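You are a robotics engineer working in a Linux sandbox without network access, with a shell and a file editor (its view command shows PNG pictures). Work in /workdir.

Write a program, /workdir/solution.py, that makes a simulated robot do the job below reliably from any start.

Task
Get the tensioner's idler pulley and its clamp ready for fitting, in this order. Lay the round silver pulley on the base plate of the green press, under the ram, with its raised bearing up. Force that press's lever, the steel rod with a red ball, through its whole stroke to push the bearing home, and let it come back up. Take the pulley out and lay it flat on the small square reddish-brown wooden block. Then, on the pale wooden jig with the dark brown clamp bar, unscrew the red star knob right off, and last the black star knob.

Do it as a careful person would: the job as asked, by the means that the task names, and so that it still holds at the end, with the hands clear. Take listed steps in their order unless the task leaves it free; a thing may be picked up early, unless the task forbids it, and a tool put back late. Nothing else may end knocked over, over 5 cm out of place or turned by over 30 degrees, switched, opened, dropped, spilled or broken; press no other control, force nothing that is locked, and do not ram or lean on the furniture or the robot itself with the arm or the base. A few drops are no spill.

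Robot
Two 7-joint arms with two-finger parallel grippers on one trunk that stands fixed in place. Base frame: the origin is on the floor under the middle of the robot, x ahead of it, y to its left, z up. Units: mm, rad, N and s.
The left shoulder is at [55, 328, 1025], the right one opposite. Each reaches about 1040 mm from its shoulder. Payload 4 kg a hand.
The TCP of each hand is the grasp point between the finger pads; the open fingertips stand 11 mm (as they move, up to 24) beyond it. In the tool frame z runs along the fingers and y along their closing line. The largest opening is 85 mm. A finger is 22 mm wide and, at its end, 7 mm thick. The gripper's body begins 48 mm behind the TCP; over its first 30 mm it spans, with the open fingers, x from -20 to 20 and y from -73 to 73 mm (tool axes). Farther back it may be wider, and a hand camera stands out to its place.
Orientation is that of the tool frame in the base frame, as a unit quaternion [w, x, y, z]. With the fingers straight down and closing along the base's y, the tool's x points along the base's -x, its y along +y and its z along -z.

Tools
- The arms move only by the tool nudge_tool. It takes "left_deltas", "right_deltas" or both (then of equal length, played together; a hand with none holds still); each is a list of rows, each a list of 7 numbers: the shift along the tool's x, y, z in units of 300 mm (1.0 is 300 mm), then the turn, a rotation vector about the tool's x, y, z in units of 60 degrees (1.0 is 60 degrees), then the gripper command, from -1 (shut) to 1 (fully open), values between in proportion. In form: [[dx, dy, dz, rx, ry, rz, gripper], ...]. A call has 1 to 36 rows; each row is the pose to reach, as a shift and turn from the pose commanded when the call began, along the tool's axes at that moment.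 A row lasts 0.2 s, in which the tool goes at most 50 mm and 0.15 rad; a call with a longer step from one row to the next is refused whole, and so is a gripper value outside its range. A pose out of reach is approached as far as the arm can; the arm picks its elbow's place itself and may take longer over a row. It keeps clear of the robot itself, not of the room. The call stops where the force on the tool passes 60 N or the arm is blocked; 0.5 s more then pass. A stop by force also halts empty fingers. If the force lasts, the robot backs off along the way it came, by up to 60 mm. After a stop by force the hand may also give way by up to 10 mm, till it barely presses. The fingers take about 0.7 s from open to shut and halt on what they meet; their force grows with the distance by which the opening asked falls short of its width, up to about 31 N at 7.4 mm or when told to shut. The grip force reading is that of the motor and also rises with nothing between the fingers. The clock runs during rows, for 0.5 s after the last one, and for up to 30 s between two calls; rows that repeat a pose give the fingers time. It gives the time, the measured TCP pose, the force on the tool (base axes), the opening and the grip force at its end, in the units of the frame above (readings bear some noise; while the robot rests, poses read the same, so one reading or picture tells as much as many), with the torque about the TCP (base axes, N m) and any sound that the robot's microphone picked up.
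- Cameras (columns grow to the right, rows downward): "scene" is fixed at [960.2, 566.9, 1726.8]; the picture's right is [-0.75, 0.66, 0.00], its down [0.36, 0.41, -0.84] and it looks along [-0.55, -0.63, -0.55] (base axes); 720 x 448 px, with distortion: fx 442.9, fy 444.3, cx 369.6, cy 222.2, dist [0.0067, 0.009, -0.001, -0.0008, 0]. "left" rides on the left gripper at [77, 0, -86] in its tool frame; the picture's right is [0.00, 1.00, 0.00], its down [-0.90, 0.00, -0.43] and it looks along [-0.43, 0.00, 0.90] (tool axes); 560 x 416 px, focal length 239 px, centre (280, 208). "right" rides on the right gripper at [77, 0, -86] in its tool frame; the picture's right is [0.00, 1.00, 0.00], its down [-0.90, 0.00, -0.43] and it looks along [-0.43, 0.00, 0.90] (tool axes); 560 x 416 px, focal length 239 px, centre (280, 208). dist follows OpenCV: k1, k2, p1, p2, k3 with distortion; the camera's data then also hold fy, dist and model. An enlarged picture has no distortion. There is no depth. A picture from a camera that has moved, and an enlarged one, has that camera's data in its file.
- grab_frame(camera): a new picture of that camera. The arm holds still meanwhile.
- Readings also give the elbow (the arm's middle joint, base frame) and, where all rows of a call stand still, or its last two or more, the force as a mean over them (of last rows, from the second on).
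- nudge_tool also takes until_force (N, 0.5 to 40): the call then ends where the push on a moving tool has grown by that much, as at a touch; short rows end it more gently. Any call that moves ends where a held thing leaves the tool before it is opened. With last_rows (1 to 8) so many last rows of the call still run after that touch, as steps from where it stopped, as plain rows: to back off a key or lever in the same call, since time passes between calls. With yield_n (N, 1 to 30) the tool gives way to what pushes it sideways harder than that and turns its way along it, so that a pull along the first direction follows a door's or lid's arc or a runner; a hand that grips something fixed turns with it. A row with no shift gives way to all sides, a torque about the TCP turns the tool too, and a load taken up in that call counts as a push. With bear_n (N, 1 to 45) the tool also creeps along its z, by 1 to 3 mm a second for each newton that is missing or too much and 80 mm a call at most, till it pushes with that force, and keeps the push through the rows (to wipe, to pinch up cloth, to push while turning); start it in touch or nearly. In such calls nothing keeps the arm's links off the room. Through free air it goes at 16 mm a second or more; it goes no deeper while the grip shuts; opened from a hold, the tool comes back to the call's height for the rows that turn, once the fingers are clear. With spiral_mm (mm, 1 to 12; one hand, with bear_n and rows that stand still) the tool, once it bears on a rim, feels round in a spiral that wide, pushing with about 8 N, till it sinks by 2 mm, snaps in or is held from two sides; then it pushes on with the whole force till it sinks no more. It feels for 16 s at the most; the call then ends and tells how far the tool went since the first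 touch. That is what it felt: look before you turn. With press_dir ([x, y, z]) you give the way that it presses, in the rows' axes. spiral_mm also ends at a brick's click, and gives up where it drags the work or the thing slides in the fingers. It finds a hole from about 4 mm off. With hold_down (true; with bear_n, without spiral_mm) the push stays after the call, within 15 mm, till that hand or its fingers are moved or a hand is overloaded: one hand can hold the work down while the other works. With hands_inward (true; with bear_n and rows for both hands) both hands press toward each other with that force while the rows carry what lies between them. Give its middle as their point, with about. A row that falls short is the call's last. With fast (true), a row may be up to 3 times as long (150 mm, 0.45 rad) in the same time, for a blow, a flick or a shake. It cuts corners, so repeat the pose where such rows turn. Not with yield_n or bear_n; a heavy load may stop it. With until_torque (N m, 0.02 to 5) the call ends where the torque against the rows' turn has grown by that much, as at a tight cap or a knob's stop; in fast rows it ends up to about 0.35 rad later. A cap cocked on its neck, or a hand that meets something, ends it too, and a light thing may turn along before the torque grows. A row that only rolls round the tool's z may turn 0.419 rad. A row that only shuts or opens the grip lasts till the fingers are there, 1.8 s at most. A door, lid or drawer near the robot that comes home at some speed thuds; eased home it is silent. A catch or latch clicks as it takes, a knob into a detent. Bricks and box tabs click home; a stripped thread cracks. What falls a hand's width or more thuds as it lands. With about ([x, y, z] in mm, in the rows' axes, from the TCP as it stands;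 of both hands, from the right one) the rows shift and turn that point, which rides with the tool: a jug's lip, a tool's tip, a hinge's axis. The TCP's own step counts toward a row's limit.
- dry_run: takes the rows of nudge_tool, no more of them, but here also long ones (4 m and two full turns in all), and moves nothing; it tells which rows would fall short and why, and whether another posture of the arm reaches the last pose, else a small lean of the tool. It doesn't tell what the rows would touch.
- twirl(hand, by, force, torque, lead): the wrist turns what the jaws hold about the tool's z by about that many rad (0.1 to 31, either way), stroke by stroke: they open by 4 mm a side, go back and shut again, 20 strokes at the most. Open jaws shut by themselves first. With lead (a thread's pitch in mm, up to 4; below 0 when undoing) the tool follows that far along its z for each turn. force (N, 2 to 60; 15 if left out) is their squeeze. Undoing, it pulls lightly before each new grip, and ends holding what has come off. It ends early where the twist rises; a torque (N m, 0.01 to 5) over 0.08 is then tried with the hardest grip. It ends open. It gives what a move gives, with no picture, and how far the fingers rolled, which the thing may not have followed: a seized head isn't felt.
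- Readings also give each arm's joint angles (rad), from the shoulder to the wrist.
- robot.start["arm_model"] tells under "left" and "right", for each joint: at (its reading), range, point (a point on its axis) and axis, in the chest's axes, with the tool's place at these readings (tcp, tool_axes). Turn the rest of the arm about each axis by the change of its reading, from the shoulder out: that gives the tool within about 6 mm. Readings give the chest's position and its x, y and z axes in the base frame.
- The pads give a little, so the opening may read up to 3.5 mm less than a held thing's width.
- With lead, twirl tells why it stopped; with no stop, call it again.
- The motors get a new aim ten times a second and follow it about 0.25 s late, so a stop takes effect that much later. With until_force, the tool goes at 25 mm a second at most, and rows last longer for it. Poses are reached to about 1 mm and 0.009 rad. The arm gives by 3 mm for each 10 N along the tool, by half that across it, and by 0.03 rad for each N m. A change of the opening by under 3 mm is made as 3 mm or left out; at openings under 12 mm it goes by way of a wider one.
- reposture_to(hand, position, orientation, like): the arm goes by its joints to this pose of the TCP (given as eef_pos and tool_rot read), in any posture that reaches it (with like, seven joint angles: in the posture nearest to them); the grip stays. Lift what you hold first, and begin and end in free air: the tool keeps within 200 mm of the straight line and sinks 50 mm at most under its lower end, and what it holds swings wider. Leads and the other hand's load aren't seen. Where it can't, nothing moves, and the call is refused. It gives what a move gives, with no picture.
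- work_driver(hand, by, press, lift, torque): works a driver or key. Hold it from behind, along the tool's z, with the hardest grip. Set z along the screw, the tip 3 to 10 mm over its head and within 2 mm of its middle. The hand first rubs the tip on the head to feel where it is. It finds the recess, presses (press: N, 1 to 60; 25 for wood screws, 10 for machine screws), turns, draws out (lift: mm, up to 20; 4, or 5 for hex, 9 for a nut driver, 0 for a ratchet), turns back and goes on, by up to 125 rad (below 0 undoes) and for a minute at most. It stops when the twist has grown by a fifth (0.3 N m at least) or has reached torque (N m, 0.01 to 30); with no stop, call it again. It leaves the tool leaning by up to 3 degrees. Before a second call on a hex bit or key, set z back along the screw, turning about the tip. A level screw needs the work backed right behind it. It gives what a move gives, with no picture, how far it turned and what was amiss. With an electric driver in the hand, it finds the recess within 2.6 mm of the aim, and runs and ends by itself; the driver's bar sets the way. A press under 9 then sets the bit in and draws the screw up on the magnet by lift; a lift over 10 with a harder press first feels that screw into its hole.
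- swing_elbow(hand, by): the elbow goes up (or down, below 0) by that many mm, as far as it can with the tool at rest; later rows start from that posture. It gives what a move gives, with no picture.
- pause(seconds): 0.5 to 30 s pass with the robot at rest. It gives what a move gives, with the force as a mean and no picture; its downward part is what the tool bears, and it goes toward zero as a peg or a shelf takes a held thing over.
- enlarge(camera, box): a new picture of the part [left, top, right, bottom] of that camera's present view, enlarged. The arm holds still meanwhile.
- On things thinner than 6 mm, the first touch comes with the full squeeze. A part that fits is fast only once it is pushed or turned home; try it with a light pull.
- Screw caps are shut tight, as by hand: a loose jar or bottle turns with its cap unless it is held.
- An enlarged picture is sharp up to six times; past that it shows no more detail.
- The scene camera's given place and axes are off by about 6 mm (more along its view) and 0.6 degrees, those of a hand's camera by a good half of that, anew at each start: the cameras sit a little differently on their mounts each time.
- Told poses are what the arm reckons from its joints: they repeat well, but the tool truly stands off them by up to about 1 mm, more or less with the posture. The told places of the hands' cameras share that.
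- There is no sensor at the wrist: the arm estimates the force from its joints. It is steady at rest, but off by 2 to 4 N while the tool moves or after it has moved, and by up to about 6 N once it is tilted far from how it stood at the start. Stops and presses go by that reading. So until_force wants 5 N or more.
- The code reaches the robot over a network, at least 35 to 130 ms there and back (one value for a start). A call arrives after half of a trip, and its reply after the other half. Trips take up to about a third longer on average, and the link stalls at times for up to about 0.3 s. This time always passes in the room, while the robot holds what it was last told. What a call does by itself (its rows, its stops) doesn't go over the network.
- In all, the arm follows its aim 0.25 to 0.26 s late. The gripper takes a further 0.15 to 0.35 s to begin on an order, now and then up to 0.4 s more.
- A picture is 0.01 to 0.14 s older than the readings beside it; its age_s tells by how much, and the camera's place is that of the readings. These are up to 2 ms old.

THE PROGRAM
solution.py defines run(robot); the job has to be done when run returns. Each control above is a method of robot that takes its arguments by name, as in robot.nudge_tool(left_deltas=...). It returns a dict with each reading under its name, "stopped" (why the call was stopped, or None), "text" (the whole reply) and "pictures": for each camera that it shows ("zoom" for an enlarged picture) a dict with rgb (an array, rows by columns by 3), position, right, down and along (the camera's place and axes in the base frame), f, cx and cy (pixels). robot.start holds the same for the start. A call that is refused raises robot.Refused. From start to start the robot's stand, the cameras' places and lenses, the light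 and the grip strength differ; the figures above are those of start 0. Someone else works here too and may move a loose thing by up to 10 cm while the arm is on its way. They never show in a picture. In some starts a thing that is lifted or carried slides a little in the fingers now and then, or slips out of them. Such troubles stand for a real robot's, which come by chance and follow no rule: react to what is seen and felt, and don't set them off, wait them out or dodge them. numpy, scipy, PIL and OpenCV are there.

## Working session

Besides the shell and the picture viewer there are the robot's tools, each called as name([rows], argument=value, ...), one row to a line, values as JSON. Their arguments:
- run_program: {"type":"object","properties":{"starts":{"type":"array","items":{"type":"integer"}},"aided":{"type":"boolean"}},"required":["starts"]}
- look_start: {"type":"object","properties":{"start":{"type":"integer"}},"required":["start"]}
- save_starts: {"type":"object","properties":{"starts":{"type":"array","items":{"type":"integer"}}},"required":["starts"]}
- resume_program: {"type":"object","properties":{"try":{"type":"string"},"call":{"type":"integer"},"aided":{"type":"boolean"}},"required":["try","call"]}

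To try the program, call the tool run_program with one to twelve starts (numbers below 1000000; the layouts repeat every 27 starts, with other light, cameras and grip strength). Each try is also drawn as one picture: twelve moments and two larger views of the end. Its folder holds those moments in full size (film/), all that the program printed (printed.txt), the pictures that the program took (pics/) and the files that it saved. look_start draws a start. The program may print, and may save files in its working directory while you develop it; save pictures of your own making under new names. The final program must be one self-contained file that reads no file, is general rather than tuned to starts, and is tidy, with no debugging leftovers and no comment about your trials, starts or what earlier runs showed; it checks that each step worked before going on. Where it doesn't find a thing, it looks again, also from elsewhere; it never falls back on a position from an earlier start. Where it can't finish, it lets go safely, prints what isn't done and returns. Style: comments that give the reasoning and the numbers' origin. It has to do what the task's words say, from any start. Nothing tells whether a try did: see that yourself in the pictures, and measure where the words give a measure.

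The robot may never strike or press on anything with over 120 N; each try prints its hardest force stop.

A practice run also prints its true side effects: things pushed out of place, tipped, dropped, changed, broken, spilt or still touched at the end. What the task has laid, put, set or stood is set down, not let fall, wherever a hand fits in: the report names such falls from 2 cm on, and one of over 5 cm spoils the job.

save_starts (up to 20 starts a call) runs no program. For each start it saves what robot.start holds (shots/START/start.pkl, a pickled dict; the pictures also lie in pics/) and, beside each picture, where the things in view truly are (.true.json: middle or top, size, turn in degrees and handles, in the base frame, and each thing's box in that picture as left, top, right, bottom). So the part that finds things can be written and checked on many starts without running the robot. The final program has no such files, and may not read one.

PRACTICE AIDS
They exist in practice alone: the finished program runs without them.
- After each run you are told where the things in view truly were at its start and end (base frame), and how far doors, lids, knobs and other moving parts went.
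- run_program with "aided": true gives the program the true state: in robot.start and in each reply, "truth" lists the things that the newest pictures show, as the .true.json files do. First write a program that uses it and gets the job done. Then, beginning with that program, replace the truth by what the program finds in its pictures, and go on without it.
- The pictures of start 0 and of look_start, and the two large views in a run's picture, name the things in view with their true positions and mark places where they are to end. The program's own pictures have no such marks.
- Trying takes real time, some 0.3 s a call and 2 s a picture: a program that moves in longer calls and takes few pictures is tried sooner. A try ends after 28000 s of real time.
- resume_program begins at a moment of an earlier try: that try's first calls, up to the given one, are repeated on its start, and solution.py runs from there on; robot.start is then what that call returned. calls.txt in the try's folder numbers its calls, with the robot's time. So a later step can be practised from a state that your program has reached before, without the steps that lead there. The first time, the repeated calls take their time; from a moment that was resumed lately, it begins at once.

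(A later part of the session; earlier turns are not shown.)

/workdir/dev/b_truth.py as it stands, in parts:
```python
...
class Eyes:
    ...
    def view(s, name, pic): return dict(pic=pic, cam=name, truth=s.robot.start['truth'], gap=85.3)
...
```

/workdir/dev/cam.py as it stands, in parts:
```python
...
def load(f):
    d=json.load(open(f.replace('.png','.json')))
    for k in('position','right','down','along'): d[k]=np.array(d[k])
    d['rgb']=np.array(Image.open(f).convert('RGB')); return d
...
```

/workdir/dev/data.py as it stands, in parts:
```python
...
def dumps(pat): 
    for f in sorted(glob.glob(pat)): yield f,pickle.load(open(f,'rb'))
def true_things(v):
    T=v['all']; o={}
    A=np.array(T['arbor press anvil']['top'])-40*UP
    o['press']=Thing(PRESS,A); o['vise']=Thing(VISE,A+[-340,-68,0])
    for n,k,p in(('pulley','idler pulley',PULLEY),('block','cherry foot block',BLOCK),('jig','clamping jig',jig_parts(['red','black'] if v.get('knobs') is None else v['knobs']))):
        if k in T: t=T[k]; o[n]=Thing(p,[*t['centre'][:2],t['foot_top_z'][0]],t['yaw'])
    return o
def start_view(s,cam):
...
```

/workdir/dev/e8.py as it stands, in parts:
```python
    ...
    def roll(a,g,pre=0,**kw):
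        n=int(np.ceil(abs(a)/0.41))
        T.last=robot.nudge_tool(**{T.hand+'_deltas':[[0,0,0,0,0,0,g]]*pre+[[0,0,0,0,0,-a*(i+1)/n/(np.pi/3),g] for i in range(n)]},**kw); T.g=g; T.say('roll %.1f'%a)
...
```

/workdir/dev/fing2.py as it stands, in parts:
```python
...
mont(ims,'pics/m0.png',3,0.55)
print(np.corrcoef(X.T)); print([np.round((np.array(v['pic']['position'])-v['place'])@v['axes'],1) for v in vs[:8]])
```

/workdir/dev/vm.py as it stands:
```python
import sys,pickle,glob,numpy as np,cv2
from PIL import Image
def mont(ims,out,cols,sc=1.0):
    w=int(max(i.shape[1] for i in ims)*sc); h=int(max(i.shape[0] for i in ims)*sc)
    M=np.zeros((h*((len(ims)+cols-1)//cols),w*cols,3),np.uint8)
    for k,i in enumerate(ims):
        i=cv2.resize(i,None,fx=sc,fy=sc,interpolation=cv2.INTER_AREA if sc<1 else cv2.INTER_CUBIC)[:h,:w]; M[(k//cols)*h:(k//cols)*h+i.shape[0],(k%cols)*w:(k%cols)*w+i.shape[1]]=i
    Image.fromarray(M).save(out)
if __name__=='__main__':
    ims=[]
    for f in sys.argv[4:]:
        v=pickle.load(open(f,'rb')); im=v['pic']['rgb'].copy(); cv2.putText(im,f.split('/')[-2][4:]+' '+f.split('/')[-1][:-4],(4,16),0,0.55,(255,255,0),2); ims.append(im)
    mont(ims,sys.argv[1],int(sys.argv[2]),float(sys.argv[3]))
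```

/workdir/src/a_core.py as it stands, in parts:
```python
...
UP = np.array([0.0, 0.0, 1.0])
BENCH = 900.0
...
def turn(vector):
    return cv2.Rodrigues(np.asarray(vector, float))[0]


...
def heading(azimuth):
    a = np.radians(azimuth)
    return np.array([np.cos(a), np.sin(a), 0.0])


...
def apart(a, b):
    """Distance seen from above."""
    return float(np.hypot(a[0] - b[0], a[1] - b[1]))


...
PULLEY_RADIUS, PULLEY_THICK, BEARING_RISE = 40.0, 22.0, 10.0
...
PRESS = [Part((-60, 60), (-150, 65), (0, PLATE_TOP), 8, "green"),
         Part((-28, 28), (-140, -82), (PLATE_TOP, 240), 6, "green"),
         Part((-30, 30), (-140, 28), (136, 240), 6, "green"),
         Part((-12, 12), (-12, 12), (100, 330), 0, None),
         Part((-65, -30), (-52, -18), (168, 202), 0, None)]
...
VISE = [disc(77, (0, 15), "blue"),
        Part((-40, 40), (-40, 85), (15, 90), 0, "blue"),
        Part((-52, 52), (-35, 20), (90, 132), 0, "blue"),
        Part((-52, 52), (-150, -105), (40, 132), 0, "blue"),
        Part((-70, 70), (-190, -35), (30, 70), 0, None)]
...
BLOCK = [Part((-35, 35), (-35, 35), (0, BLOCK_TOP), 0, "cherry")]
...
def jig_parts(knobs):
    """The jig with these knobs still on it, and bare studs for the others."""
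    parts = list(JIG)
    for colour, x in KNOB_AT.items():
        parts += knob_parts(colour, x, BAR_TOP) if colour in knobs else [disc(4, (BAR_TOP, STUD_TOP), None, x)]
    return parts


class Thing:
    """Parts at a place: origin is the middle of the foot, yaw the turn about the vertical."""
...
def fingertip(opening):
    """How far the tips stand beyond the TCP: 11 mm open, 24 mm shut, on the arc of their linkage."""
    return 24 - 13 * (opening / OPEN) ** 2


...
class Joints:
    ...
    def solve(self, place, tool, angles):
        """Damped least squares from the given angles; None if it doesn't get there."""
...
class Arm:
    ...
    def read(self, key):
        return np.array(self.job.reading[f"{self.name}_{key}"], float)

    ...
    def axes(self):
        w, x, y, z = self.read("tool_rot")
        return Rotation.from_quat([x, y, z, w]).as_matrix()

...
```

View /workdir/pics/m0.png

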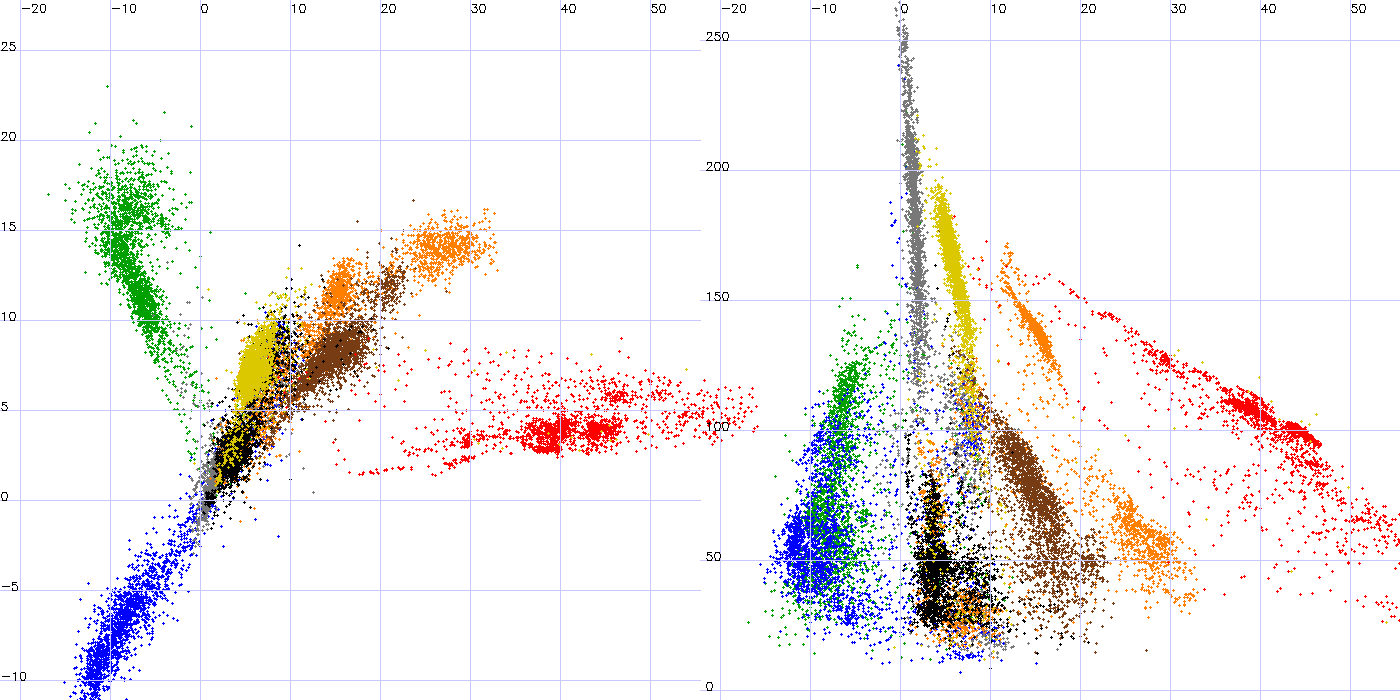

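```bash
cd /workdir && cp src/b_view.py dev/b_view_old.py && cat > src/b_view.py <<'E'


# ---------------------------------------------------------------- pictures

# Every picture is scaled so that the bench's wood has this colour; that takes out light and colour cast.
WOOD = np.array([200.0, 172.0, 136.0], np.float32)


def chroma(rgb):
    """Red less green and green less blue, in per cent of the pixel's sum, and its brightness."""
    r, g, b = np.moveaxis(rgb, -1, 0)
    total = r + g + b + 15
    return 100 * (r - g) / total, 100 * (g - b) / total, total / 3


def ramp(value, no, yes):
    return np.clip((value - no) / (yes - no), 0, 1)


def colour_maps(rgb):
    """For each material, how much each pixel looks like it, from 0 to 1.

    Each ramp lies halfway between the material and its neighbours. As (red, yellow, light) these are:
    wood (6, 7, 170), green paint (-7, 13, 70), blue paint (-9, -8, 55), steel (1, 1, 190), red plastic
    (40, 4, 100), black plastic (4, 3, 45), the bar (15, 8, 75) and the block (15, 12, 140). Shade makes
    wood redder as it darkens it, which `glow` cancels: it is 24 on the bar and 34 on the block.
    """
    red, yellow, light = chroma(rgb)
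    glow = red + 0.13 * light
    return {
        "wood": ramp(red, 1, 3) * ramp(red, 12, 9.5) * ramp(yellow, 2.5, 4.5) * ramp(light, 60, 90),
        "green": ramp(red, 3, -3) * ramp(yellow - 0.3 * red, 3, 7),
        "blue": ramp(red + yellow, 0, -7),
        "steel": ramp(red + yellow + 0.025 * light, 14, 10) * ramp(red, -4, -2) * ramp(light, 60, 100),
        "red": ramp(red, 12, 26) * ramp(yellow - 0.1 * red, 10, 6),
        "black": ramp(light, 115, 75) * ramp(np.abs(red - 3), 9, 5),
        "brown": ramp(red, 8.5, 12) * ramp(light, 130, 105) * ramp(glow, 33, 28),
        "cherry": ramp(red, 7.5, 12.5) * ramp(glow, 25, 30) * ramp(yellow - 0.1 * red, 6, 8),
    }


def corners(part):
    """Points whose convex hull is the part. A box's upright corners and its edges are rounded alike."""
    (x0, x1), (y0, y1), r = part.x, part.y, part.corner
    angles = np.radians(np.arange(7.5, 360, 15)) if r else np.radians([45, 135, 225, 315])
    c, s = np.cos(angles), np.sin(angles)
    middle = np.column_stack([np.where(c > 0, x1 - r, x0 + r), np.where(s > 0, y1 - r, y0 + r)])
    rounded = r if r < min(x1 - x0, y1 - y0) / 4 else 0
    rings = []
    for a in np.radians([0, 45, 90] if rounded else [0]):
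        inset, drop = rounded * (1 - np.cos(a)), rounded * (1 - np.sin(a))
        for z in (part.z[0] + drop, part.z[1] - drop):
            rings.append(np.column_stack([middle + (r - inset) * np.column_stack([c, s]), np.full(len(c), z)]))
    return np.concatenate(rings)


def ring(radius, height, count):
    return np.array([radius * heading(360 * k / count) + height * UP for k in range(count)])


def pixels(image, uv):
    """The image's values at any array of pixel places; zero outside the picture."""
    flat = uv.astype(np.float32).reshape(-1, uv.shape[-2], 2)
    values = [cv2.remap(image, flat[k:k + 30000], None, cv2.INTER_LINEAR) for k in range(0, len(flat), 30000)]
    return np.concatenate(values).reshape(uv.shape[:-1] + image.shape[2:])


def climb(score, start, step, halvings):
    """Pattern search for the highest score; score takes a row of values for each candidate."""
    best, step = np.array(start, float), np.array(step, float)
    moves = np.array(list(product((0, -1, 1), repeat=len(best))))
    for _ in range(halvings + 1):
        for _ in range(12):
            scores = score(best + moves * step)
            best = best + moves[np.argmax(scores)] * step
            if np.argmax(scores) == 0:
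                break
        step = step / 2
    return best, float(np.max(scores))


class View:
    """A picture with its camera, its colour maps, and a mask of the pixels that no hand hides."""

    def __init__(self, picture):
        self.eye = np.array(picture["position"], float)
        self.axes = np.column_stack([picture["right"], picture["down"], picture["along"]])
        self.focal = np.array([picture["f"], picture.get("fy") or picture["f"]], float)
        self.centre = np.array([picture["cx"], picture["cy"]], float) - 0.5
        rgb = cv2.GaussianBlur(picture["rgb"].astype(np.float32), (0, 0), 0.7)
        red, yellow, light = chroma(rgb)
        wood = (red > 1.5) & (red < 11) & (yellow > 3) & (yellow < 15) & (light > 90) & (rgb[..., 0] < 250)
        if wood.mean() > 0.03:
            wood &= light >= np.median(light[wood])
            rgb = rgb * (WOOD / np.median(rgb[wood], axis=0))
        self.rgb = rgb.astype(np.float32)
        self.maps = colour_maps(self.rgb)
        self.free = np.ones(rgb.shape[:2], np.float32)

    def project(self, points):
        local = (points - self.eye) @ self.axes
        return self.centre + self.focal * local[..., :2] / np.maximum(local[..., 2:], 5.0)

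    def depth(self, points):
        return (points - self.eye) @ self.axes[:, 2]

    def hit(self, pixel, height):
        """Where the ray through a pixel meets a level plane."""
        ray = self.axes @ np.r_[(pixel - self.centre) / self.focal, 1.0]
        return self.eye + ray * (height - self.eye[2]) / min(ray[2], -1e-3)

    def mean(self, image, points):
        """The image's mean over the points in the last axis but one, leaving out the hidden ones."""
        uv = self.project(points)
        free = pixels(self.free, uv)
        return (pixels(image, uv) * free).sum(axis=-1) / np.maximum(free.sum(axis=-1), 0.5 * free.shape[-1])

    def fill(self, image, points, value, origin=(0, 0), zoom=1):
        """Paint the outline of a convex body."""
        uv = np.clip((self.project(points) - origin + 0.5) * zoom - 0.5, -20000, 20000)
        cv2.fillConvexPoly(image, cv2.convexHull(np.round(uv * 16).astype(np.int32)), value, shift=4)

    def hide_own_hand(self, place, axes, opening):
        """The pads, their links and the palm, each as a convex body drawn about 2 mm too large."""
        tip, pad = fingertip(opening), opening / 2
        bodies = [[(12, y, z) for y in (pad - 1.5, pad + 9) for z in (tip, tip - 40)],
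                  [(12, pad + 15, tip - 14), (21, pad + 1, tip - 42), (21, pad + 33, tip - 42), (21, 8, -60), (21, 75, -80)],
                  [(20, 0, -50), (20, 16, -50), (20, 30, -57), (30, 40, -75), (30, 0, -75)]]
        for body, side in product(bodies, (-1, 1)):
            points = np.concatenate([np.multiply(body, [x, side, 1]) for x in (-1, 1)])
            self.fill(self.free, place + points @ axes.T, 0)

    def hide_spheres(self, place, axes, spheres):
        cube = np.array(list(product((-1, 1), repeat=3)))
        for *centre, radius in spheres:
            points = place + (centre + (0.8 * radius + 2) * cube) @ axes.T
            if self.depth(points).min() > 10:
                self.fill(self.free, points, 0)


# ---------------------------------------------------------------- the hand cameras' mounts

# The outline that the open hand shows its own camera: straight pieces in the tool frame, with the
# background on their right. They run round a pad's tip and along the palm's ridge.
HAND_OUTLINE = [((11, 49.0, 2), (11, 49.0, 7.5), 4), ((11, 48.3, 8.5), (11, 44, 8.5), 6),
                ((8, 41.5, 9), (-7, 41.5, 9), 10), ((-11, 43.0, 4), (-11, 43.0, -22), 14),
                ((18.5, 13.3, -54), (18.5, 13.3, -52.7), 4), ((18.5, 12.5, -52), (18.5, 8, -52), 10)]


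def mount_error(view, place, axes):
    """How the camera sits off its told place (shift, turn; tool axes), and the share of the outline that agrees.

    The mounts are off by up to 8 mm, while the open fingers clear the pulley by only 2.5 mm a side.
    """
    pieces = [(np.linspace(*piece) * [1, side, 1], side) for piece in HAND_OUTLINE for side in (-1, 1)]
    points = place + np.concatenate([p for p, _ in pieces]) @ axes.T
    along = np.concatenate([[side * (p[1] - p[0])] * len(p) for p, side in pieces]) @ axes.T
    tangents = view.project(points + along / 100) - view.project(points)
    normals = tangents[:, ::-1] * [-1, 1] / np.linalg.norm(tangents, axis=1, keepdims=True)
    light = np.sqrt(view.rgb[..., 0])

    def seen(error):
        return view.project(view.eye + (points - view.eye - axes @ error[:3]) @ turn(axes @ error[3:]))

    def rise(uv, step):
        return np.maximum(pixels(light, uv + step) - pixels(light, uv - step), 0)

    # First the shift alone, to the millimetre; then all six values by least squares on the nearest edges.
    shifts = np.array(list(product(range(-12, 13), range(-8, 9), range(-12, 13))))
    scores = np.minimum(rise(view.project(points - (shifts @ axes.T)[:, None]), 3 * normals), 4).sum(axis=1)
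    error = np.r_[shifts[np.argmax(scores)], 0.0, 0.0, 0.0]
    usual = np.repeat([3.0, 0.005], 3)
    for reach in (4, 3, 2, 2):
        uv, offsets = seen(error), np.linspace(-reach, reach, 8 * reach + 1)
        edges = rise(uv[:, None] + offsets[:, None] * normals[:, None], normals[:, None])
        peaks = np.maximum(edges - 0.6 * edges.max(axis=1, keepdims=True), 0)
        misses, found = peaks @ offsets / (peaks.sum(axis=1) + 1e-9), edges.max(axis=1) > 1.2
        slopes = np.column_stack([((seen(error + d) - uv) * normals).sum(axis=1) * 100 for d in np.diag(usual) / 100])
        weighted = slopes.T * 3 * found / (1 + (3 * misses / reach) ** 2)
        error = error + usual * np.linalg.solve(weighted @ slopes + np.eye(6), weighted @ misses - error / usual)
    return error, float(np.mean(found & (np.abs(misses) < 0.8)))


# ---------------------------------------------------------------- finding things

def fit_outline(view, guess, step, turns=True):
    """Slide and turn a thing till its coloured parts cover their colours best: (thing, quality).

    The quality is the share of the worst part's pixels that have its colour, less the share of the pixels just
    outside the thing that have the main colour too; it is 0 if under a third of the thing is in view.
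    """
    parts = sorted((part for part in guess.parts if part.colour), key=lambda part: part.z)
    hulls, colours = [corners(part) for part in parts], list(dict.fromkeys(part.colour for part in parts))
    points = guess.origin + np.concatenate(hulls) @ guess.axes.T
    if view.depth(points).min() < 20:
        return guess, 0.0
    uv, size = view.project(points), np.array(view.free.shape[::-1])
    margin = 8 + 4 * step * view.focal[0] / view.depth(points).mean()
    low, high = np.clip([uv.min(axis=0) - margin, uv.max(axis=0) + margin], 0, size).astype(int)
    if (high - low).min() < 8:
        return guess, 0.0
    zoom = int(np.clip(360 // (high - low).max(), 1, 4))

    def crop(image):
        return cv2.resize(image[low[1]:high[1], low[0]:high[0]], None, fx=zoom, fy=zoom)

    free, maps = crop(view.free), [crop(view.maps[colour]) for colour in colours]
    gains = [(2 * likeness - 1) * free for likeness in maps]

    def placed(values):
        return Thing(guess.parts, [*values[:2], guess.origin[2]], values[2] if turns else guess.yaw)

    def paint(thing):
        labels = np.zeros(free.shape, np.uint8)
        for part, hull in zip(parts, hulls):
            view.fill(labels, thing.origin + hull @ thing.axes.T, 1 + colours.index(part.colour), low, zoom)
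        return labels

    def score(candidates):
        return [sum(gain[labels == k].sum() for k, gain in enumerate(gains, 1))
                for labels in (paint(placed(values)) for values in candidates)]

    # A turn's step moves the thing's far corners as far as a shift's step does.
    steps = [step, step, np.degrees(step / np.abs(np.concatenate(hulls)[:, :2]).max())]
    count = 3 if turns else 2
    thing = placed(climb(score, [*guess.origin[:2], guess.yaw][:count], steps[:count], int(np.log2(step)) + 2)[0])
    labels = paint(thing)
    whole = cv2.contourArea(cv2.convexHull(uv.astype(np.float32))) * zoom ** 2
    if free[labels > 0].sum() < whole / 4:
        return thing, 0.0
    shares = [np.average(likeness[labels == k], weights=free[labels == k])
              for k, likeness in enumerate(maps, 1) if free[labels == k].sum() > 20]
    outside = cv2.distanceTransform((labels == 0).astype(np.uint8), cv2.DIST_L2, 3) / zoom
    band = (outside > 3) & (outside < 7)
    return thing, float(min(shares) - (maps[0] * free)[band].sum() / max(free[band].sum(), 1))


def find_outline(view, parts, centre, radius, level=BENCH):
    """The best fit of a thing to any patch of its main colour within a radius of a centre, or None."""
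    main = min((part for part in parts if part.colour), key=lambda part: part.z)
    body = np.concatenate([corners(part) for part in parts if part.colour == main.colour])
    middle = (body.min(axis=0) + body.max(axis=0)) / 2
    mask = cv2.morphologyEx((view.maps[main.colour] * view.free > 0.5).astype(np.uint8), cv2.MORPH_OPEN, np.ones((3, 3)))
    _, _, stats, centroids = cv2.connectedComponentsWithStats(mask)
    fits = []
    for area, centroid in zip(stats[1:, cv2.CC_STAT_AREA], centroids[1:]):
        place = view.hit(centroid, level + middle[2])
        expected = cv2.contourArea(cv2.convexHull(view.project(place + body - middle).astype(np.float32)))
        if apart(place, centre) > radius or not 0.15 < area / max(expected, 1) < 3:
            continue
        guesses = [Thing(parts, place - turn(np.radians(yaw) * UP) @ middle, yaw) for yaw in range(0, 360, 30)]
        guesses.sort(key=lambda guess: -cover(view, guess))
        fits += [fit_outline(view, guess, 8.0) for guess in guesses[:3]]
    return max(fits, key=lambda fit: fit[1], default=(None, 0))


def cover(view, thing):
    labels = np.zeros(view.free.shape, np.uint8)
    parts = sorted((part for part in thing.parts if part.colour), key=lambda part: part.z)
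    for k, part in enumerate(parts, 1):
        view.fill(labels, thing.origin + corners(part) @ thing.axes.T, k)
    return sum(((2 * view.maps[part.colour] - 1) * view.free)[labels == k].sum() for k, part in enumerate(parts, 1))
E
cat >> dev/data.py <<'E'
_MOUNT={}
def mount(s,cam='left'):
    if (s,cam) not in _MOUNT:
        best=(np.zeros(6),0)
        vs=[start_view(s,cam)] if s<40 else []
        vs+=[v for f,v in dumps(f'runs/*_start{s}/v*.pkl') if v['cam']==cam and v['gap']>84.5] if cam=='right' or s>=40 else []
        for v in vs:
            r=mount_error(View(v['pic']),v['place'],v['axes'])
            if r[1]>best[1]: best=r
            if best[1]>0.85: break
        _MOUNT[s,cam]=best
    return _MOUNT[s,cam][0]
def cview(v,s,cal=True):
    V=View(v['pic'])
    if v['cam']!='scene':
        R=v['axes']
        if cal: x=mount(s,v['cam']); V.eye=V.eye+R@x[:3]; V.axes=turn(R@x[3:])@V.axes
        V.hide_own_hand(v['place'],R,np.clip(v['gap'],0,85))
    return V
def start_of(f): return int(f.split('_start')[1].split('/')[0])
E
cat > dev/t1.py <<'E'
exec(open('dev/data.py').read())
print([round(mount_error(View(v['pic']),v['place'],v['axes'])[1],2) for v in (start_view(s,'right') for s in range(40))])
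for s in (1,2,24,5,3,7):
  for cam in ('left','right'):
    print(s,cam)
    k=0
    for f,v in [('start',start_view(s,cam)),*dumps(f'runs/013_start{s}/v*.pkl')]:
        if v['cam']==cam and v['gap']>84.5 and 'block' not in f:
            x,q=mount_error(View(v['pic']),v['place'],v['axes']); k+=1
            if k<4 or (k%4==0 and s==5): print('   ',f[-16:],x[:3],np.degrees(x[3:]),'%.2f'%q)
ims=[]
for f in ['013_start5/v002_press','013_start5/v010_pulley','013_start5/v026_jig','013_start5/v028_jig','013_start5/v037_knob','013_start7/v022_block']:
    v=pickle.load(open(glob.glob('runs/'+f[:15]+'*')[0],'rb')); V=cview(v,start_of(f)); im=(255*(np.clip(V.rgb,0,255)/255)**0.6).astype(np.uint8)
    e=cv2.morphologyEx(V.free,cv2.MORPH_GRADIENT,np.ones((2,2)))>0; im[e]=(0,255,0); ims.append(im)
mont(ims,'pics/m0.png',3,1)
E
python dev/t1.py
```

```text
[0.86, 0.83, 0.76, 0.89, 0.9, 0.75, 0.76, 0.68, 0.78, 0.68, 0.82, 0.72, 0.69, 0.81, 0.79, 0.62, 0.82, 0.72, 0.76, 0.79, 0.68, 0.65, 0.74, 0.73, 0.97, 0.7, 0.78, 0.83, 0.86, 0.7, 0.91, 0.85, 0.76, 0.9, 0.78, 0.68, 0.69, 0.9, 0.77, 0.72]
1 left
    start [-3.71 -1.6   2.34] [-0.25 -0.09  0.53] 0.99
    1/v002_press.pkl [-2.48 -1.93  3.  ] [-0.43  0.2   0.49] 0.79
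    /v003_pulley.pkl [-2.48 -1.93  3.  ] [-0.43  0.2   0.49] 0.79
1 right
    start [ 2.23 -0.86 -0.15] [0.25 0.12 0.09] 0.83
    1/v015_lever.pkl [ 14.41   3.   -10.74] [0.01 0.1  0.01] 0.47
    1/v017_lever.pkl [ 3.88 -1.67  8.09] [ 0.01 -0.04 -0.05] 0.46
2 left
    start [-1.21 -0.61  1.94] [-0.11 -0.12 -0.38] 0.93
    2/v002_press.pkl [-0.72 -0.97  1.8 ] [-0.08 -0.02 -0.37] 0.88
    /v003_pulley.pkl [-0.72 -0.97  1.8 ] [-0.08 -0.02 -0.37] 0.88
2 right
    start [ 2.2  -2.79 -0.94] [0.12 0.37 0.04] 0.76
    2/v015_lever.pkl [ 3.66 -3.61  7.83] [-0.14  0.05  0.05] 0.32
    2/v017_lever.pkl [ 1.24 -5.89  8.28] [ 0.04  0.   -0.21] 0.26
24 left
    start [-8.33 -1.58  6.04] [-0.17  0.24  0.15] 0.84
    4/v002_press.pkl [-7.54 -0.91  6.23] [-0.14  0.08  0.15] 0.86
    /v003_pulley.pkl [-7.54 -0.91  6.23] [-0.14  0.08  0.15] 0.86
24 right
    start [-3.38  1.15  5.2 ] [ 0.11 -0.07 -0.29] 0.97
    4/v015_lever.pkl [6.89 6.99 6.17] [-0.03  0.14 -0.04] 0.49
    4/v017_lever.pkl [8.13 7.14 5.78] [-0.07  0.18 -0.05] 0.38
5 left
    start [-6.92  2.03  5.16] [-0.35 -0.2  -0.4 ] 0.89
    5/v002_press.pkl [-5.97  1.79  5.62] [-0.4  -0.19 -0.57] 0.82
    /v003_pulley.pkl [-5.97  1.79  5.62] [-0.4  -0.19 -0.57] 0.82
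    rt5/v005_jig.pkl [-5.97  1.79  5.62] [-0.4  -0.19 -0.57] 0.82
    /v009_pulley.pkl [-4.19  7.21 10.65] [ 0.05 -0.06 -0.24] 0.26
    /v015_pulley.pkl [-5.8   2.31  5.7 ] [-0.22 -0.31 -0.53] 0.90
    /v024_pulley.pkl [-6.    1.94  5.47] [-0.23 -0.16 -0.54] 0.80
5 right
    start [ 2.15 -1.3   1.11] [-0.07  0.35 -0.  ] 0.75
    5/v016_lever.pkl [ 4.09 -1.95  8.1 ] [ 0.06 -0.19 -0.35] 0.44
    5/v018_lever.pkl [ 3.85 -1.69  7.97] [ 0.03 -0.19 -0.36] 0.47
3 left
    start [-1.08  0.31  2.16] [ 0.11  0.5  -0.07] 0.98
    3/v002_press.pkl [ 0.36 -0.26  2.4 ] [ 0.02  0.43 -0.2 ] 0.90
    /v003_pulley.pkl [ 0.36 -0.26  2.4 ] [ 0.02  0.43 -0.2 ] 0.90
3 right
    start [-1.53 -2.41  4.43] [0.62 0.26 0.32] 0.89
    3/v015_lever.pkl [-0.58 -5.95  9.55] [-0.05 -0.28 -0.29] 0.45
    3/v017_lever.pkl [-0.79 -6.01  9.74] [ 0.05 -0.33 -0.29] 0.49
7 left
    start [ 7.14  0.75 -4.26] [-0.12 -0.14 -0.22] 0.86
    7/v002_press.pkl [ 7.42  1.98 -4.41] [0.11 0.25 0.04] 0.74
    /v003_pulley.pkl [ 7.42  1.98 -4.41] [0.11 0.25 0.04] 0.74
7 right
    start [-3.5  -1.49  2.09] [ 0.29 -0.08 -0.21] 0.68
    7/v015_lever.pkl [9.93 6.13 4.98] [-0.05  0.03 -0.09] 0.39
    7/v017_lever.pkl [10.39  3.08 -9.96] [-0.25 -0.26 -0.89] 0.42
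```

View /workdir/pics/m0.png

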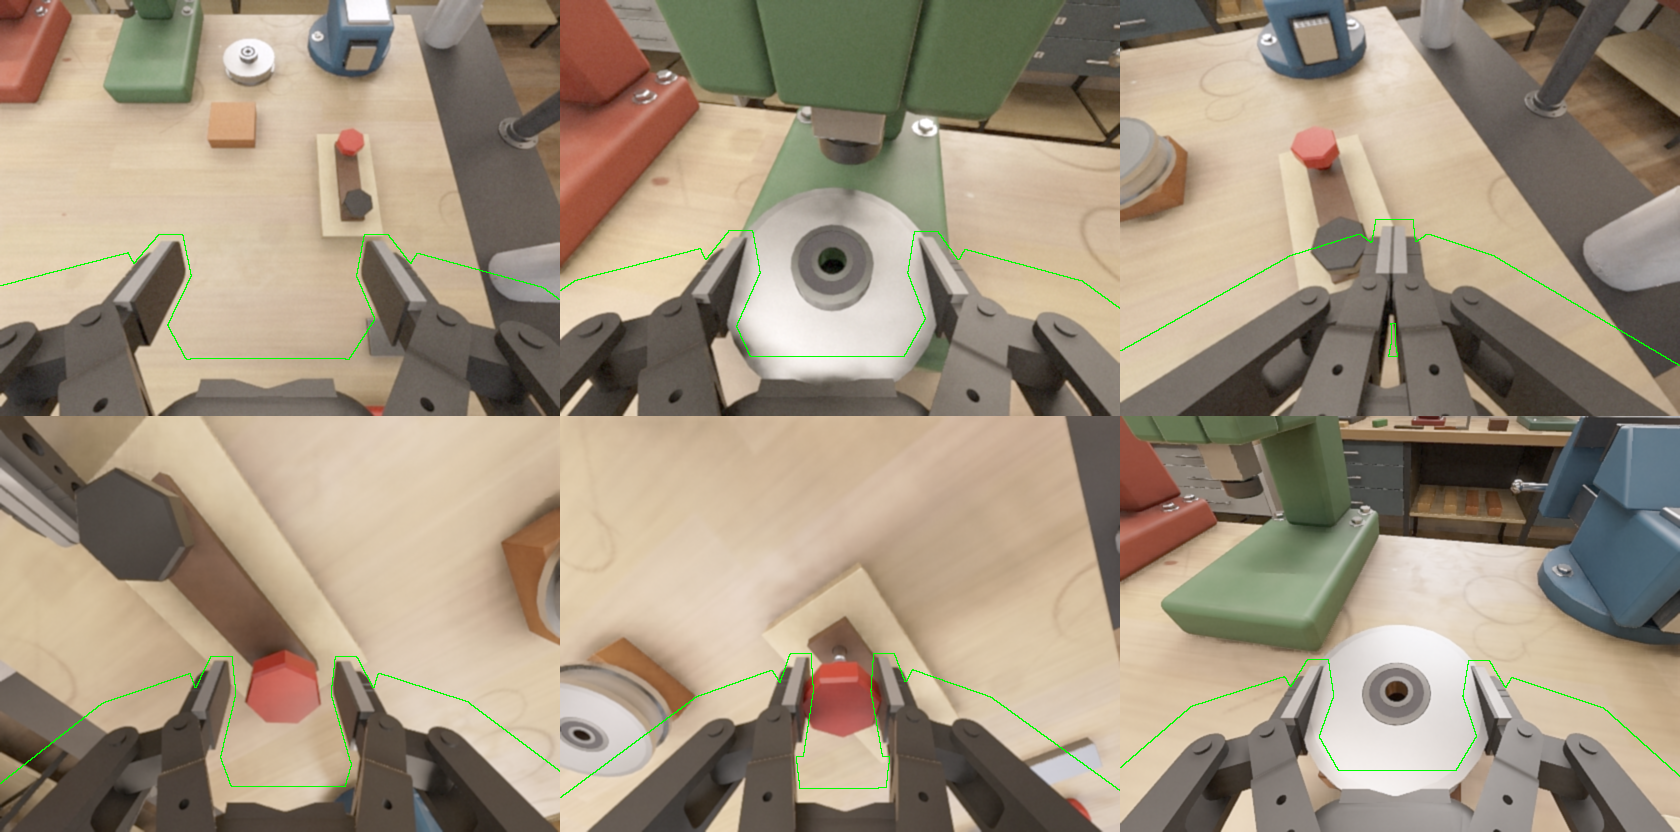

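```bash
cd /workdir && python - <<'E'
s=open('src/b_view.py').read()
old=s[s.index("        bodies = [[(12, y, z)"):s.index("        for body, side in product(bodies")]
new='''        bodies = [[(12, y, z) for y in (pad - 1, pad + 9) for z in (tip - 1, tip - 40)],
                  [(10, pad + 16, tip - 16), (20, pad + 3, tip - 45), (18, pad + 30, tip - 50), (20, 12 + pad / 4, -62),
                   (12, 72, -85)],
                  [(19, 0, -51.5), (19, 15, -51.5), (19, 28, -58), (28, 36, -72), (28, 0, -72)]]
'''
open('src/b_view.py','w').write(s.replace(old,new))
E
cat > dev/t2.py <<'E'
exec(open('dev/data.py').read())
import time
def err(t,T,sym=360): return np.r_[(t.origin-T.origin)[:2],(t.yaw-T.yaw+sym/2)%sym-sym/2]
for s in range(int(sys.argv[1]),int(sys.argv[2])):
    v=start_view(s,'scene'); V=View(v['pic']); T=true_things(v); t0=time.time(); o=[]
    for n,parts,sym in(('press',PRESS,360),('vise',VISE,360),('block',BLOCK,90),('jig',jig_parts(['red','black']),360)):
        t,q=find_outline(V,parts,[600,0],600)
        o.append('%s %s %.2f'%(n,None if t is None or n not in T else err(t,T[n],sym).round().astype(int),q))
    print(s,' | '.join(o),'%.1fs'%(time.time()-t0))
E
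(python dev/t2.py 0 14 > /tmp/a.txt &  python dev/t2.py 14 28 > /tmp/b.txt; wait); cat /tmp/a.txt /tmp/b.txt
```

```text
0 press [10 11  2] 0.90 | vise [11 -5  2] 0.71 | block [9 6 2] 0.87 | jig [8 3 2] 0.76 2.0s
1 press [  8 -86 179] 0.84 | vise [ 10 -11  -2] 0.60 | block [ 7 -1  0] 0.92 | jig [ 6 -2  2] 0.68 1.3s
2 press [-4 12  1] 0.89 | vise [-4  2 -2] 0.70 | block [-1 10  0] 0.95 | jig [ 0 14  1] 0.74 2.4s
3 press [   5  -99 -177] 0.85 | vise [  0 -26  -2] 0.68 | block [  1 -14   0] 0.93 | jig [ -1 -13   1] 0.69 1.1s
4 press [-3 -9  1] 0.88 | vise [  0 -25   0] 0.68 | block [ -3 -12   1] 0.89 | jig [ -6 -16   2] 0.73 1.0s
5 press [-17  -7   1] 0.85 | vise [-18 -20  -1] 0.65 | block [-17 -12  -1] 0.92 | jig [-17 -10   0] 0.78 2.7s
6 press [8 5 1] 0.86 | vise [ 10 -10  -1] 0.66 | block [ 7 -2  0] 0.90 | jig [ 7 -1  1] 0.80 1.2s
7 press [15 39  0] 0.87 | vise [23 29 -2] 0.67 | block [19 37 -3] 0.78 | jig [20 34  1] 0.68 1.8s
8 press [13 18  2] 0.83 | vise [15  1  1] 0.62 | block [12 14  0] 0.83 | jig [10  9  2] 0.72 1.7s
9 press [-9  4  2] 0.94 | vise [-11  -9   0] 0.73 | block [-8  1 -1] 0.95 | jig [-9  3  2] 0.75 1.9s
10 press [-12  -2   2] 0.90 | vise [-15 -17   0] 0.72 | block [-12  -6   0] 0.93 | jig [-14  -5   1] 0.73 1.3s
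11 press [ -4 -10   2] 0.93 | vise [ -7 -31   4] 0.71 | block [ -5 -15   0] 0.92 | jig [ -4 -15   3] 0.76 1.9s
12 press [  15 -105 -178] 0.86 | vise [ 18 -34   0] 0.68 | block [ 11 -24  -1] 0.87 | jig [ 10 -26   2] 0.74 1.6s
13 press [-12   2   2] 0.91 | vise [-27  -6 160] 0.80 | block [-15  -2   0] 0.94 | jig [-18  -1   2] 0.79 1.8s
14 press [   0  -77 -180] 0.86 | vise [-1 -1  0] 0.67 | block [-3  4 -1] 0.87 | jig [-3  2  0] 0.78 1.4s
15 press [ -1 -89 179] 0.83 | vise [  4 -16  -1] 0.61 | block [ 1 -5 -2] 0.79 | jig [ 1 -6  2] 0.61 3.0s
16 press [   3  -83 -179] 0.85 | vise [ 0 -9 -1] 0.63 | block [0 1 1] 0.95 | jig [-2  2  1] 0.64 1.7s
17 press [-16 -68 177] 0.84 | vise [ -8 -34 175] 0.62 | block [-10  19  -2] 0.23 | jig [-97 -69  48] -0.00 2.0s
18 press [ -4 -75 179] 0.87 | vise [ -5 -55 175] 0.66 | block [-4 11  0] 0.95 | jig [-4  9  0] 0.65 3.0s
19 press [-2  4  1] 0.89 | vise [ -2 -15   4] 0.69 | block [-3  0  1] 0.82 | jig [-4 -1  2] 0.76 2.2s
20 press [  -4  -98 -179] 0.79 | vise [-11 -27  -1] 0.62 | block [ -9 -12  -2] 0.77 | jig [-12 -14   1] 0.61 0.8s
21 press [-4 12  1] 0.91 | vise [ -7 -11   4] 0.71 | block [-5  4 -1] 0.91 | jig [-6  4  2] 0.77 1.1s
22 press [   8  -69 -180] 0.87 | vise [8 4 0] 0.67 | block [ 6 13  0] 0.94 | jig [ 4 13  2] 0.78 1.9s
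23 press [ 12 -88 179] 0.83 | vise [ 11 -71 176] 0.63 | block [ 9 -5 -1] 0.89 | jig [ 8 -5  0] 0.76 1.4s
24 press [  -3  -72 -180] 0.87 | vise [  0 -52 177] 0.68 | block [-2  9  2] 0.91 | jig [-2  7  0] 0.78 1.8s
25 press [  2 -19   2] 0.85 | vise [ -3 -38   0] 0.66 | block [  0 -22   2] 0.95 | jig [ -3 -20   2] 0.73 1.6sTraceback (most recent call last):
  File "/workdir/dev/t2.py", line 5, in <module>
    v=start_view(s,'scene'); V=View(v['pic']); T=true_things(v); t0=time.time(); o=[]
                                                 ~~~~~~~~~~~^^^
  File "<string>", line 11, in true_things
KeyError: 'arbor press anvil'
```

```bash
cd /workdir && python - <<'E'
exec(open('dev/data.py').read())
bad=[s for s in range(40) if 'arbor press anvil' not in start_view(s,'scene')['all']]; print(bad)
mont([start_view(s,'scene')['pic']['rgb'] for s in (bad+[17,7,13,20])[:6]],'pics/m0.png',3,0.8)
E
```

```text
[26]
```

View /workdir/pics/m0.png

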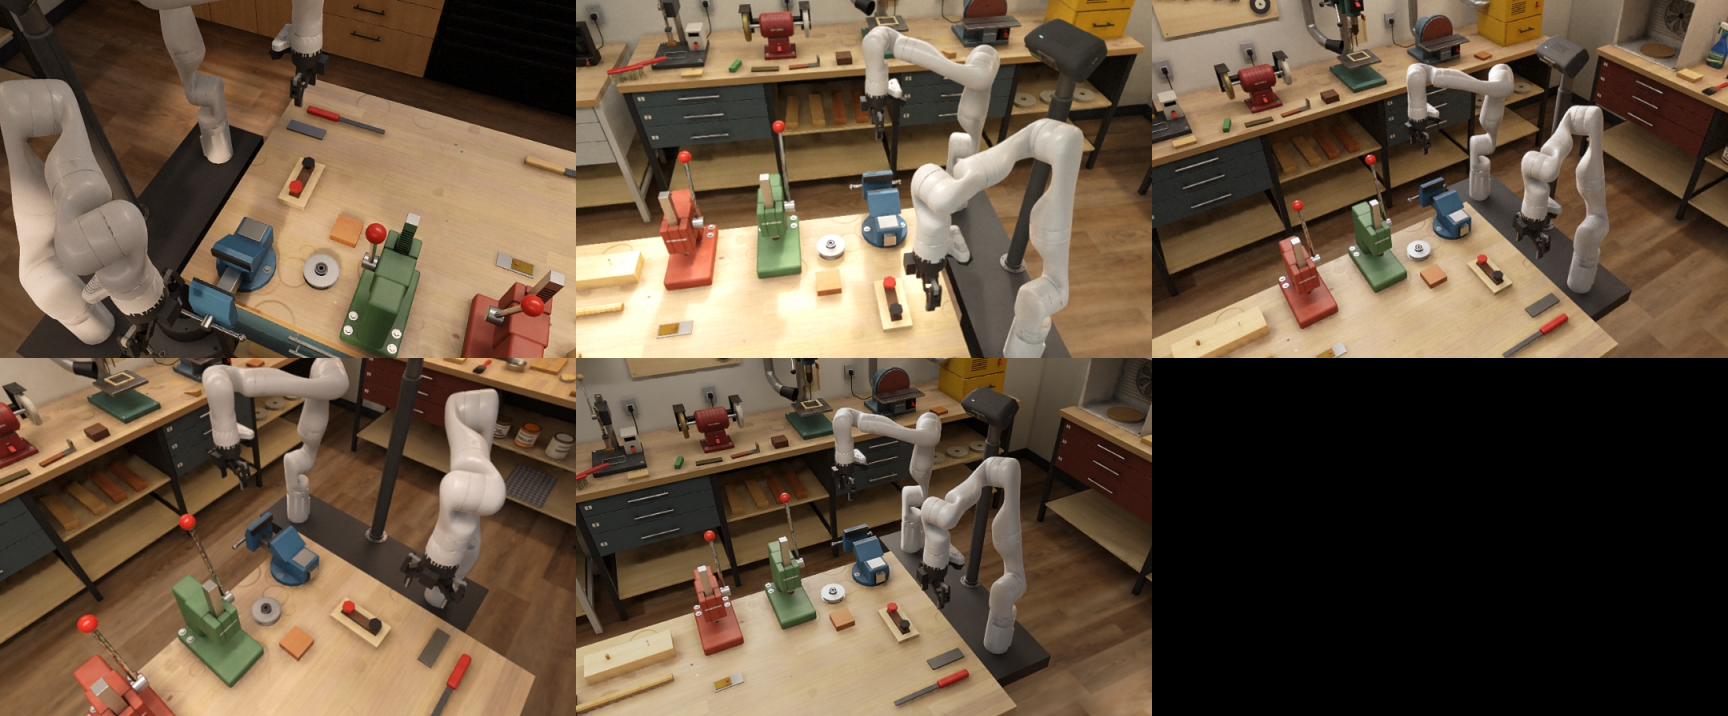

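```bash
cd /workdir && python - <<'E'
exec(open('dev/data.py').read())
o=[]
for s in range(40):
    a=start_view(s,'left')['pic']['rgb']; w=np.median(a[120:200,200:300].reshape(-1,3),0); sat=(a[:230,:380,0]>250).mean()
    o.append('%d:%s %.2f'%(s,w.astype(int),sat))
print(' '.join(o))
E
```

```text
0:[226 203 167] 0.00 1:[236 213 179] 0.02 2:[203 178 144] 0.00 3:[180 157 130] 0.00 4:[210 189 157] 0.00 5:[173 145 108] 0.00 6:[184 167 140] 0.00 7:[198 173 134] 0.00 8:[202 177 146] 0.00 9:[149 124  92] 0.00 10:[206 181 137] 0.00 11:[203 181 146] 0.00 12:[174 147 115] 0.00 13:[183 160 126] 0.00 14:[205 185 156] 0.00 15:[212 190 153] 0.00 16:[178 156 119] 0.00 17:[210 182 142] 0.00 18:[170 145 113] 0.00 19:[200 176 145] 0.00 20:[218 182 135] 0.00 21:[172 144 112] 0.00 22:[180 155 124] 0.00 23:[174 155 118] 0.00 24:[203 180 145] 0.00 25:[203 180 139] 0.00 26:[173 146 115] 0.00 27:[221 191 147] 0.00 28:[218 184 145] 0.00 29:[202 184 155] 0.00 30:[202 171 135] 0.00 31:[245 222 189] 0.06 32:[184 164 128] 0.00 33:[200 165 127] 0.00 34:[215 189 150] 0.00 35:[216 191 152] 0.00 36:[186 158 122] 0.00 37:[215 193 150] 0.00 38:[210 189 153] 0.00 39:[219 190 147] 0.00
```

```bash
cd /workdir && python - <<'E'
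s=open('src/b_view.py').read()
s=s.replace("def find_outline(view, parts, centre, radius, level=BENCH):","def find_outline(view, parts, centre, radius, yaws=range(0, 360, 30), level=BENCH):").replace("for yaw in range(0, 360, 30)]\n        guesses.sort","for yaw in yaws]\n        guesses.sort")
s+='''

RIM, FACE = ring(PULLEY_RADIUS, PULLEY_THICK - 1, 48), np.concatenate([ring(r, PULLEY_THICK, 12) for r in (21, 27, 33)])


def pulley_marks(view, feet, axes, rise, width):
    """For pulleys at these feet: how plain the rim's edge, the steel face and the bearing's dark seal are, 0 to 1."""
    def at(points):
        return feet[:, None] + points @ np.swapaxes(axes, -1, -2)

    uv = view.project(at(RIM))
    tangents = np.roll(uv, 1, axis=1) - np.roll(uv, -1, axis=1)
    across = width * tangents[..., ::-1] * [-1, 1] / (np.linalg.norm(tangents, axis=-1, keepdims=True) + 1e-9)
    step = np.linalg.norm(pixels(view.tones, uv + across) - pixels(view.tones, uv - across), axis=-1)
    free = pixels(view.free, uv)
    rim = (free * step / (step + 1)).sum(axis=1) / np.maximum(free.sum(axis=1), len(RIM) / 3)
    face = view.mean(view.maps["steel"], at(FACE))
    seal, near = (view.mean(view.tones[..., 0], at(ring(r, PULLEY_THICK + rise, 16))) for r in (8.75, 17))
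    return rim, face, np.clip(near - seal, 0, 3) / 3
'''
s=s.replace('''        self.maps = colour_maps(self.rgb)
''','''        self.maps = colour_maps(self.rgb)
        red, yellow, light = chroma(self.rgb)
        self.tones = np.dstack([np.sqrt(light) / 1.5, red / 4, yellow / 4]).astype(np.float32)
''')
open('src/b_view.py','w').write(s)
E
cat > dev/t3.py <<'E'
exec(open('dev/data.py').read())
import time
I=np.eye(3)
for s in map(int,sys.argv[1:]):
  for f,v in dumps(f'runs/013_start{s}/v*_pulley.pkl'):
    T=true_things(v); P=T['pulley'].origin; V=cview(v,s)
    if 'idler pulley' not in [t['name'] for t in v['truth']]: continue
    n=int(f.split('/v')[1][:3]); lev=[int(g.split('/v')[1][:3]) for g in glob.glob(f'runs/013_start{s}/v*_lever.pkl')]
    rise=10 if n<max(lev) else 0
    sc=lambda c,w: pulley_marks(V,np.column_stack([c[:,:2],c[:,2] if c.shape[1]>2 else np.full(len(c),P[2])]),I,rise,w)
    x,_=climb(lambda c:sum(sc(c,2.5)),P[:2]+[3,2],[2,2],1); x,q=climb(lambda c:sc(c,1.2)[0],x,[1,1],2)
    m=np.array(sc(x[None],1.2))[:,0]
    d=(P-V.eye)/np.linalg.norm(P-V.eye); f0=np.r_[x,P[2]]
    y,q3=climb(lambda c:sc(f0+c[:,:2]@I[:2]+c[:,2:]*d,1.2)[0],[0,0,0],[.5,.5,2],2); z=y[2]*d[2]
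    rs=[float(np.subtract(*(V.mean(V.tones[...,0],f0+ring(r,22+h,16)) for r in (17,8.75)))) for h in range(-4,15,2)]
    print(s,n,'H' if v['held'] else ' ','d %3d'%np.linalg.norm(P-V.eye),'err',x-P[:2],'marks',m,'dz %.1f'%z,'rise',rise,-4+2*np.argmax(rs),np.round([rs[2],rs[7]],1))
E
python dev/t3.py 1 5 7
```

```text
1 3   d 508 err [6.25 1.5 ] marks [0.36 0.99 0.36] dz 27.3 rise 10 -4 [1.  1.1]
1 7   d 178 err [-1.25 -3.5 ] marks [0.28 0.98 0.4 ] dz 6.4 rise 10 8 [0.5 1.2]
1 8   d 127 err [ 3.25 -2.75] marks [0.28 0.99 0.8 ] dz 9.1 rise 10 8 [1.8 2.4]
1 9 H d 128 err [ 2.75 -3.5 ] marks [0.36 1.   0.83] dz 9.6 rise 10 12 [1.7 2.5]
1 10   d 180 err [ 4.   -1.75] marks [0.31 0.96 0.32] dz 7.6 rise 10 6 [1. 1.]
1 11   d 183 err [ 1.25 -4.  ] marks [0.32 0.94 0.28] dz 6.2 rise 10 8 [0.6 0.8]
1 12   d 125 err [ 2. -3.] marks [0.34 0.99 0.76] dz 4.5 rise 10 8 [1.2 2.3]
1 13 H d 125 err [-0.75  5.5 ] marks [0.3  0.77 0.81] dz 0.9 rise 10 6 [2.1 2.4]
1 14   d 183 err [ 1.5 -5. ] marks [0.34 0.88 0.3 ] dz 10.3 rise 10 6 [1.3 0.9]
1 16   d 685 err [3. 2.] marks [0. 0. 0.] dz -0.0 rise 10 -4 [0. 0.]
1 18   d 181 err [4.75 1.75] marks [0.35 0.94 0.45] dz 10.3 rise 0 -2 [1.3 0.1]
1 19   d 125 err [-1.25  5.75] marks [0.26 0.88 1.  ] dz 8.1 rise 0 8 [3.1 3.2]
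1 22 H d 126 err [ 1.5  -2.75] marks [0.32 1.   0.74] dz 4.5 rise 0 -2 [2.2 0.7]
1 23   d 184 err [-4.25  0.5 ] marks [0.27 1.   0.63] dz 10.3 rise 0 -2 [1.9 0.5]
5 3   d 505 err [-1.5  6. ] marks [0.38 1.   0.  ] dz 27.1 rise 10 0 [ 2.1 -0.5]
5 7   d 224 err [-0.5 -9. ] marks [0.39 0.94 0.12] dz 1.9 rise 10 6 [-0.7  0.4]
5 8   d 175 err [ 0.   -7.25] marks [0.36 0.92 0.38] dz 8.4 rise 10 6 [1.1 1.1]
5 9   d 122 err [-0.5  -5.25] marks [0.38 0.75 0.83] dz 5.7 rise 10 6 [2.1 2.5]
5 10 H d 123 err [ 0.5  -0.25] marks [0.28 0.99 0.95] dz -0.0 rise 10 10 [2.5 2.9]
5 11   d 175 err [-1.   -6.25] marks [0.34 0.93 0.4 ] dz 7.6 rise 10 6 [1.  1.2]
5 12   d 179 err [-3.5 -5. ] marks [0.34 0.93 0.36] dz 6.9 rise 10 6 [0.5 1.1]
5 13   d 120 err [-1.5  -4.25] marks [0.36 1.   0.83] dz 8.1 rise 10 10 [1.4 2.5]
5 14 H d 130 err [-0.75  6.  ] marks [0.35 0.77 1.  ] dz 1.8 rise 10 8 [2.4 3.1]
5 15   d 186 err [5.  0.5] marks [0.35 0.92 0.24] dz 11.7 rise 10 8 [0.7 0.7]
5 17   d 584 err [3. 2.] marks [0. 0. 0.] dz -0.0 rise 10 -4 [0. 0.]
5 19   d 178 err [0.25 4.75] marks [0.31 0.93 0.62] dz 10.6 rise 0 4 [1.9 1.3]
5 20   d 120 err [2.25 3.75] marks [0.27 0.9  0.98] dz 4.5 rise 0 0 [2.9 1.9]
5 23 H d 122 err [ 0.75 -0.25] marks [0.15 1.   1.  ] dz 1.4 rise 0 0 [3.7 2.4]
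5 24   d 179 err [-1.5   3.75] marks [0.28 1.   0.71] dz 10.7 rise 0 4 [2.1 1. ]
7 3   d 514 err [3.   5.25] marks [0.36 1.   0.19] dz 28.0 rise 10 -4 [1.5 0.6]
7 7   d 188 err [ 0.5  -0.25] marks [0.25 1.   0.76] dz 7.1 rise 10 12 [1.2 2.3]
7 8   d 138 err [0.5 0. ] marks [0.3  1.   0.97] dz -0.0 rise 10 10 [2.3 2.9]
7 9 H d 139 err [ 0.25 -0.25] marks [0.31 0.97 0.96] dz -0.0 rise 10 10 [2.5 2.9]
7 10   d 189 err [ 4.75 -2.75] marks [0.32 0.97 0.47] dz 7.4 rise 10 6 [1.5 1.4]
7 11   d 194 err [-0.5 -5.5] marks [0.31 0.91 0.3 ] dz 11.4 rise 10 6 [1.1 0.9]
7 12   d 137 err [ 0.75 -0.25] marks [0.24 0.97 0.84] dz -0.5 rise 10 10 [2.4 2.5]
7 13 H d 137 err [-1.   5.5] marks [0.3  0.67 0.81] dz 1.4 rise 10 8 [2.  2.4]
7 14   d 194 err [5.25 0.75] marks [0.37 0.89 0.26] dz -0.0 rise 10 8 [0.9 0.8]
7 16   d 587 err [3. 2.] marks [0. 0. 0.] dz -0.0 rise 10 -4 [0. 0.]
7 18   d 192 err [-4.25 -0.25] marks [0.36 0.91 0.72] dz 11.0 rise 0 0 [2.1 1.6]
7 19   d 137 err [0.  5.5] marks [0.38 0.85 0.98] dz 1.8 rise 0 2 [2.9 3.1]
7 22 H d 137 err [-0.75 -4.25] marks [0.31 1.   0.89] dz 4.6 rise 0 -2 [2.7 1.3]
7 23   d 194 err [-0.5  5. ] marks [0.29 1.   0.85] dz 11.3 rise 0 4 [2.5 1.3]
```

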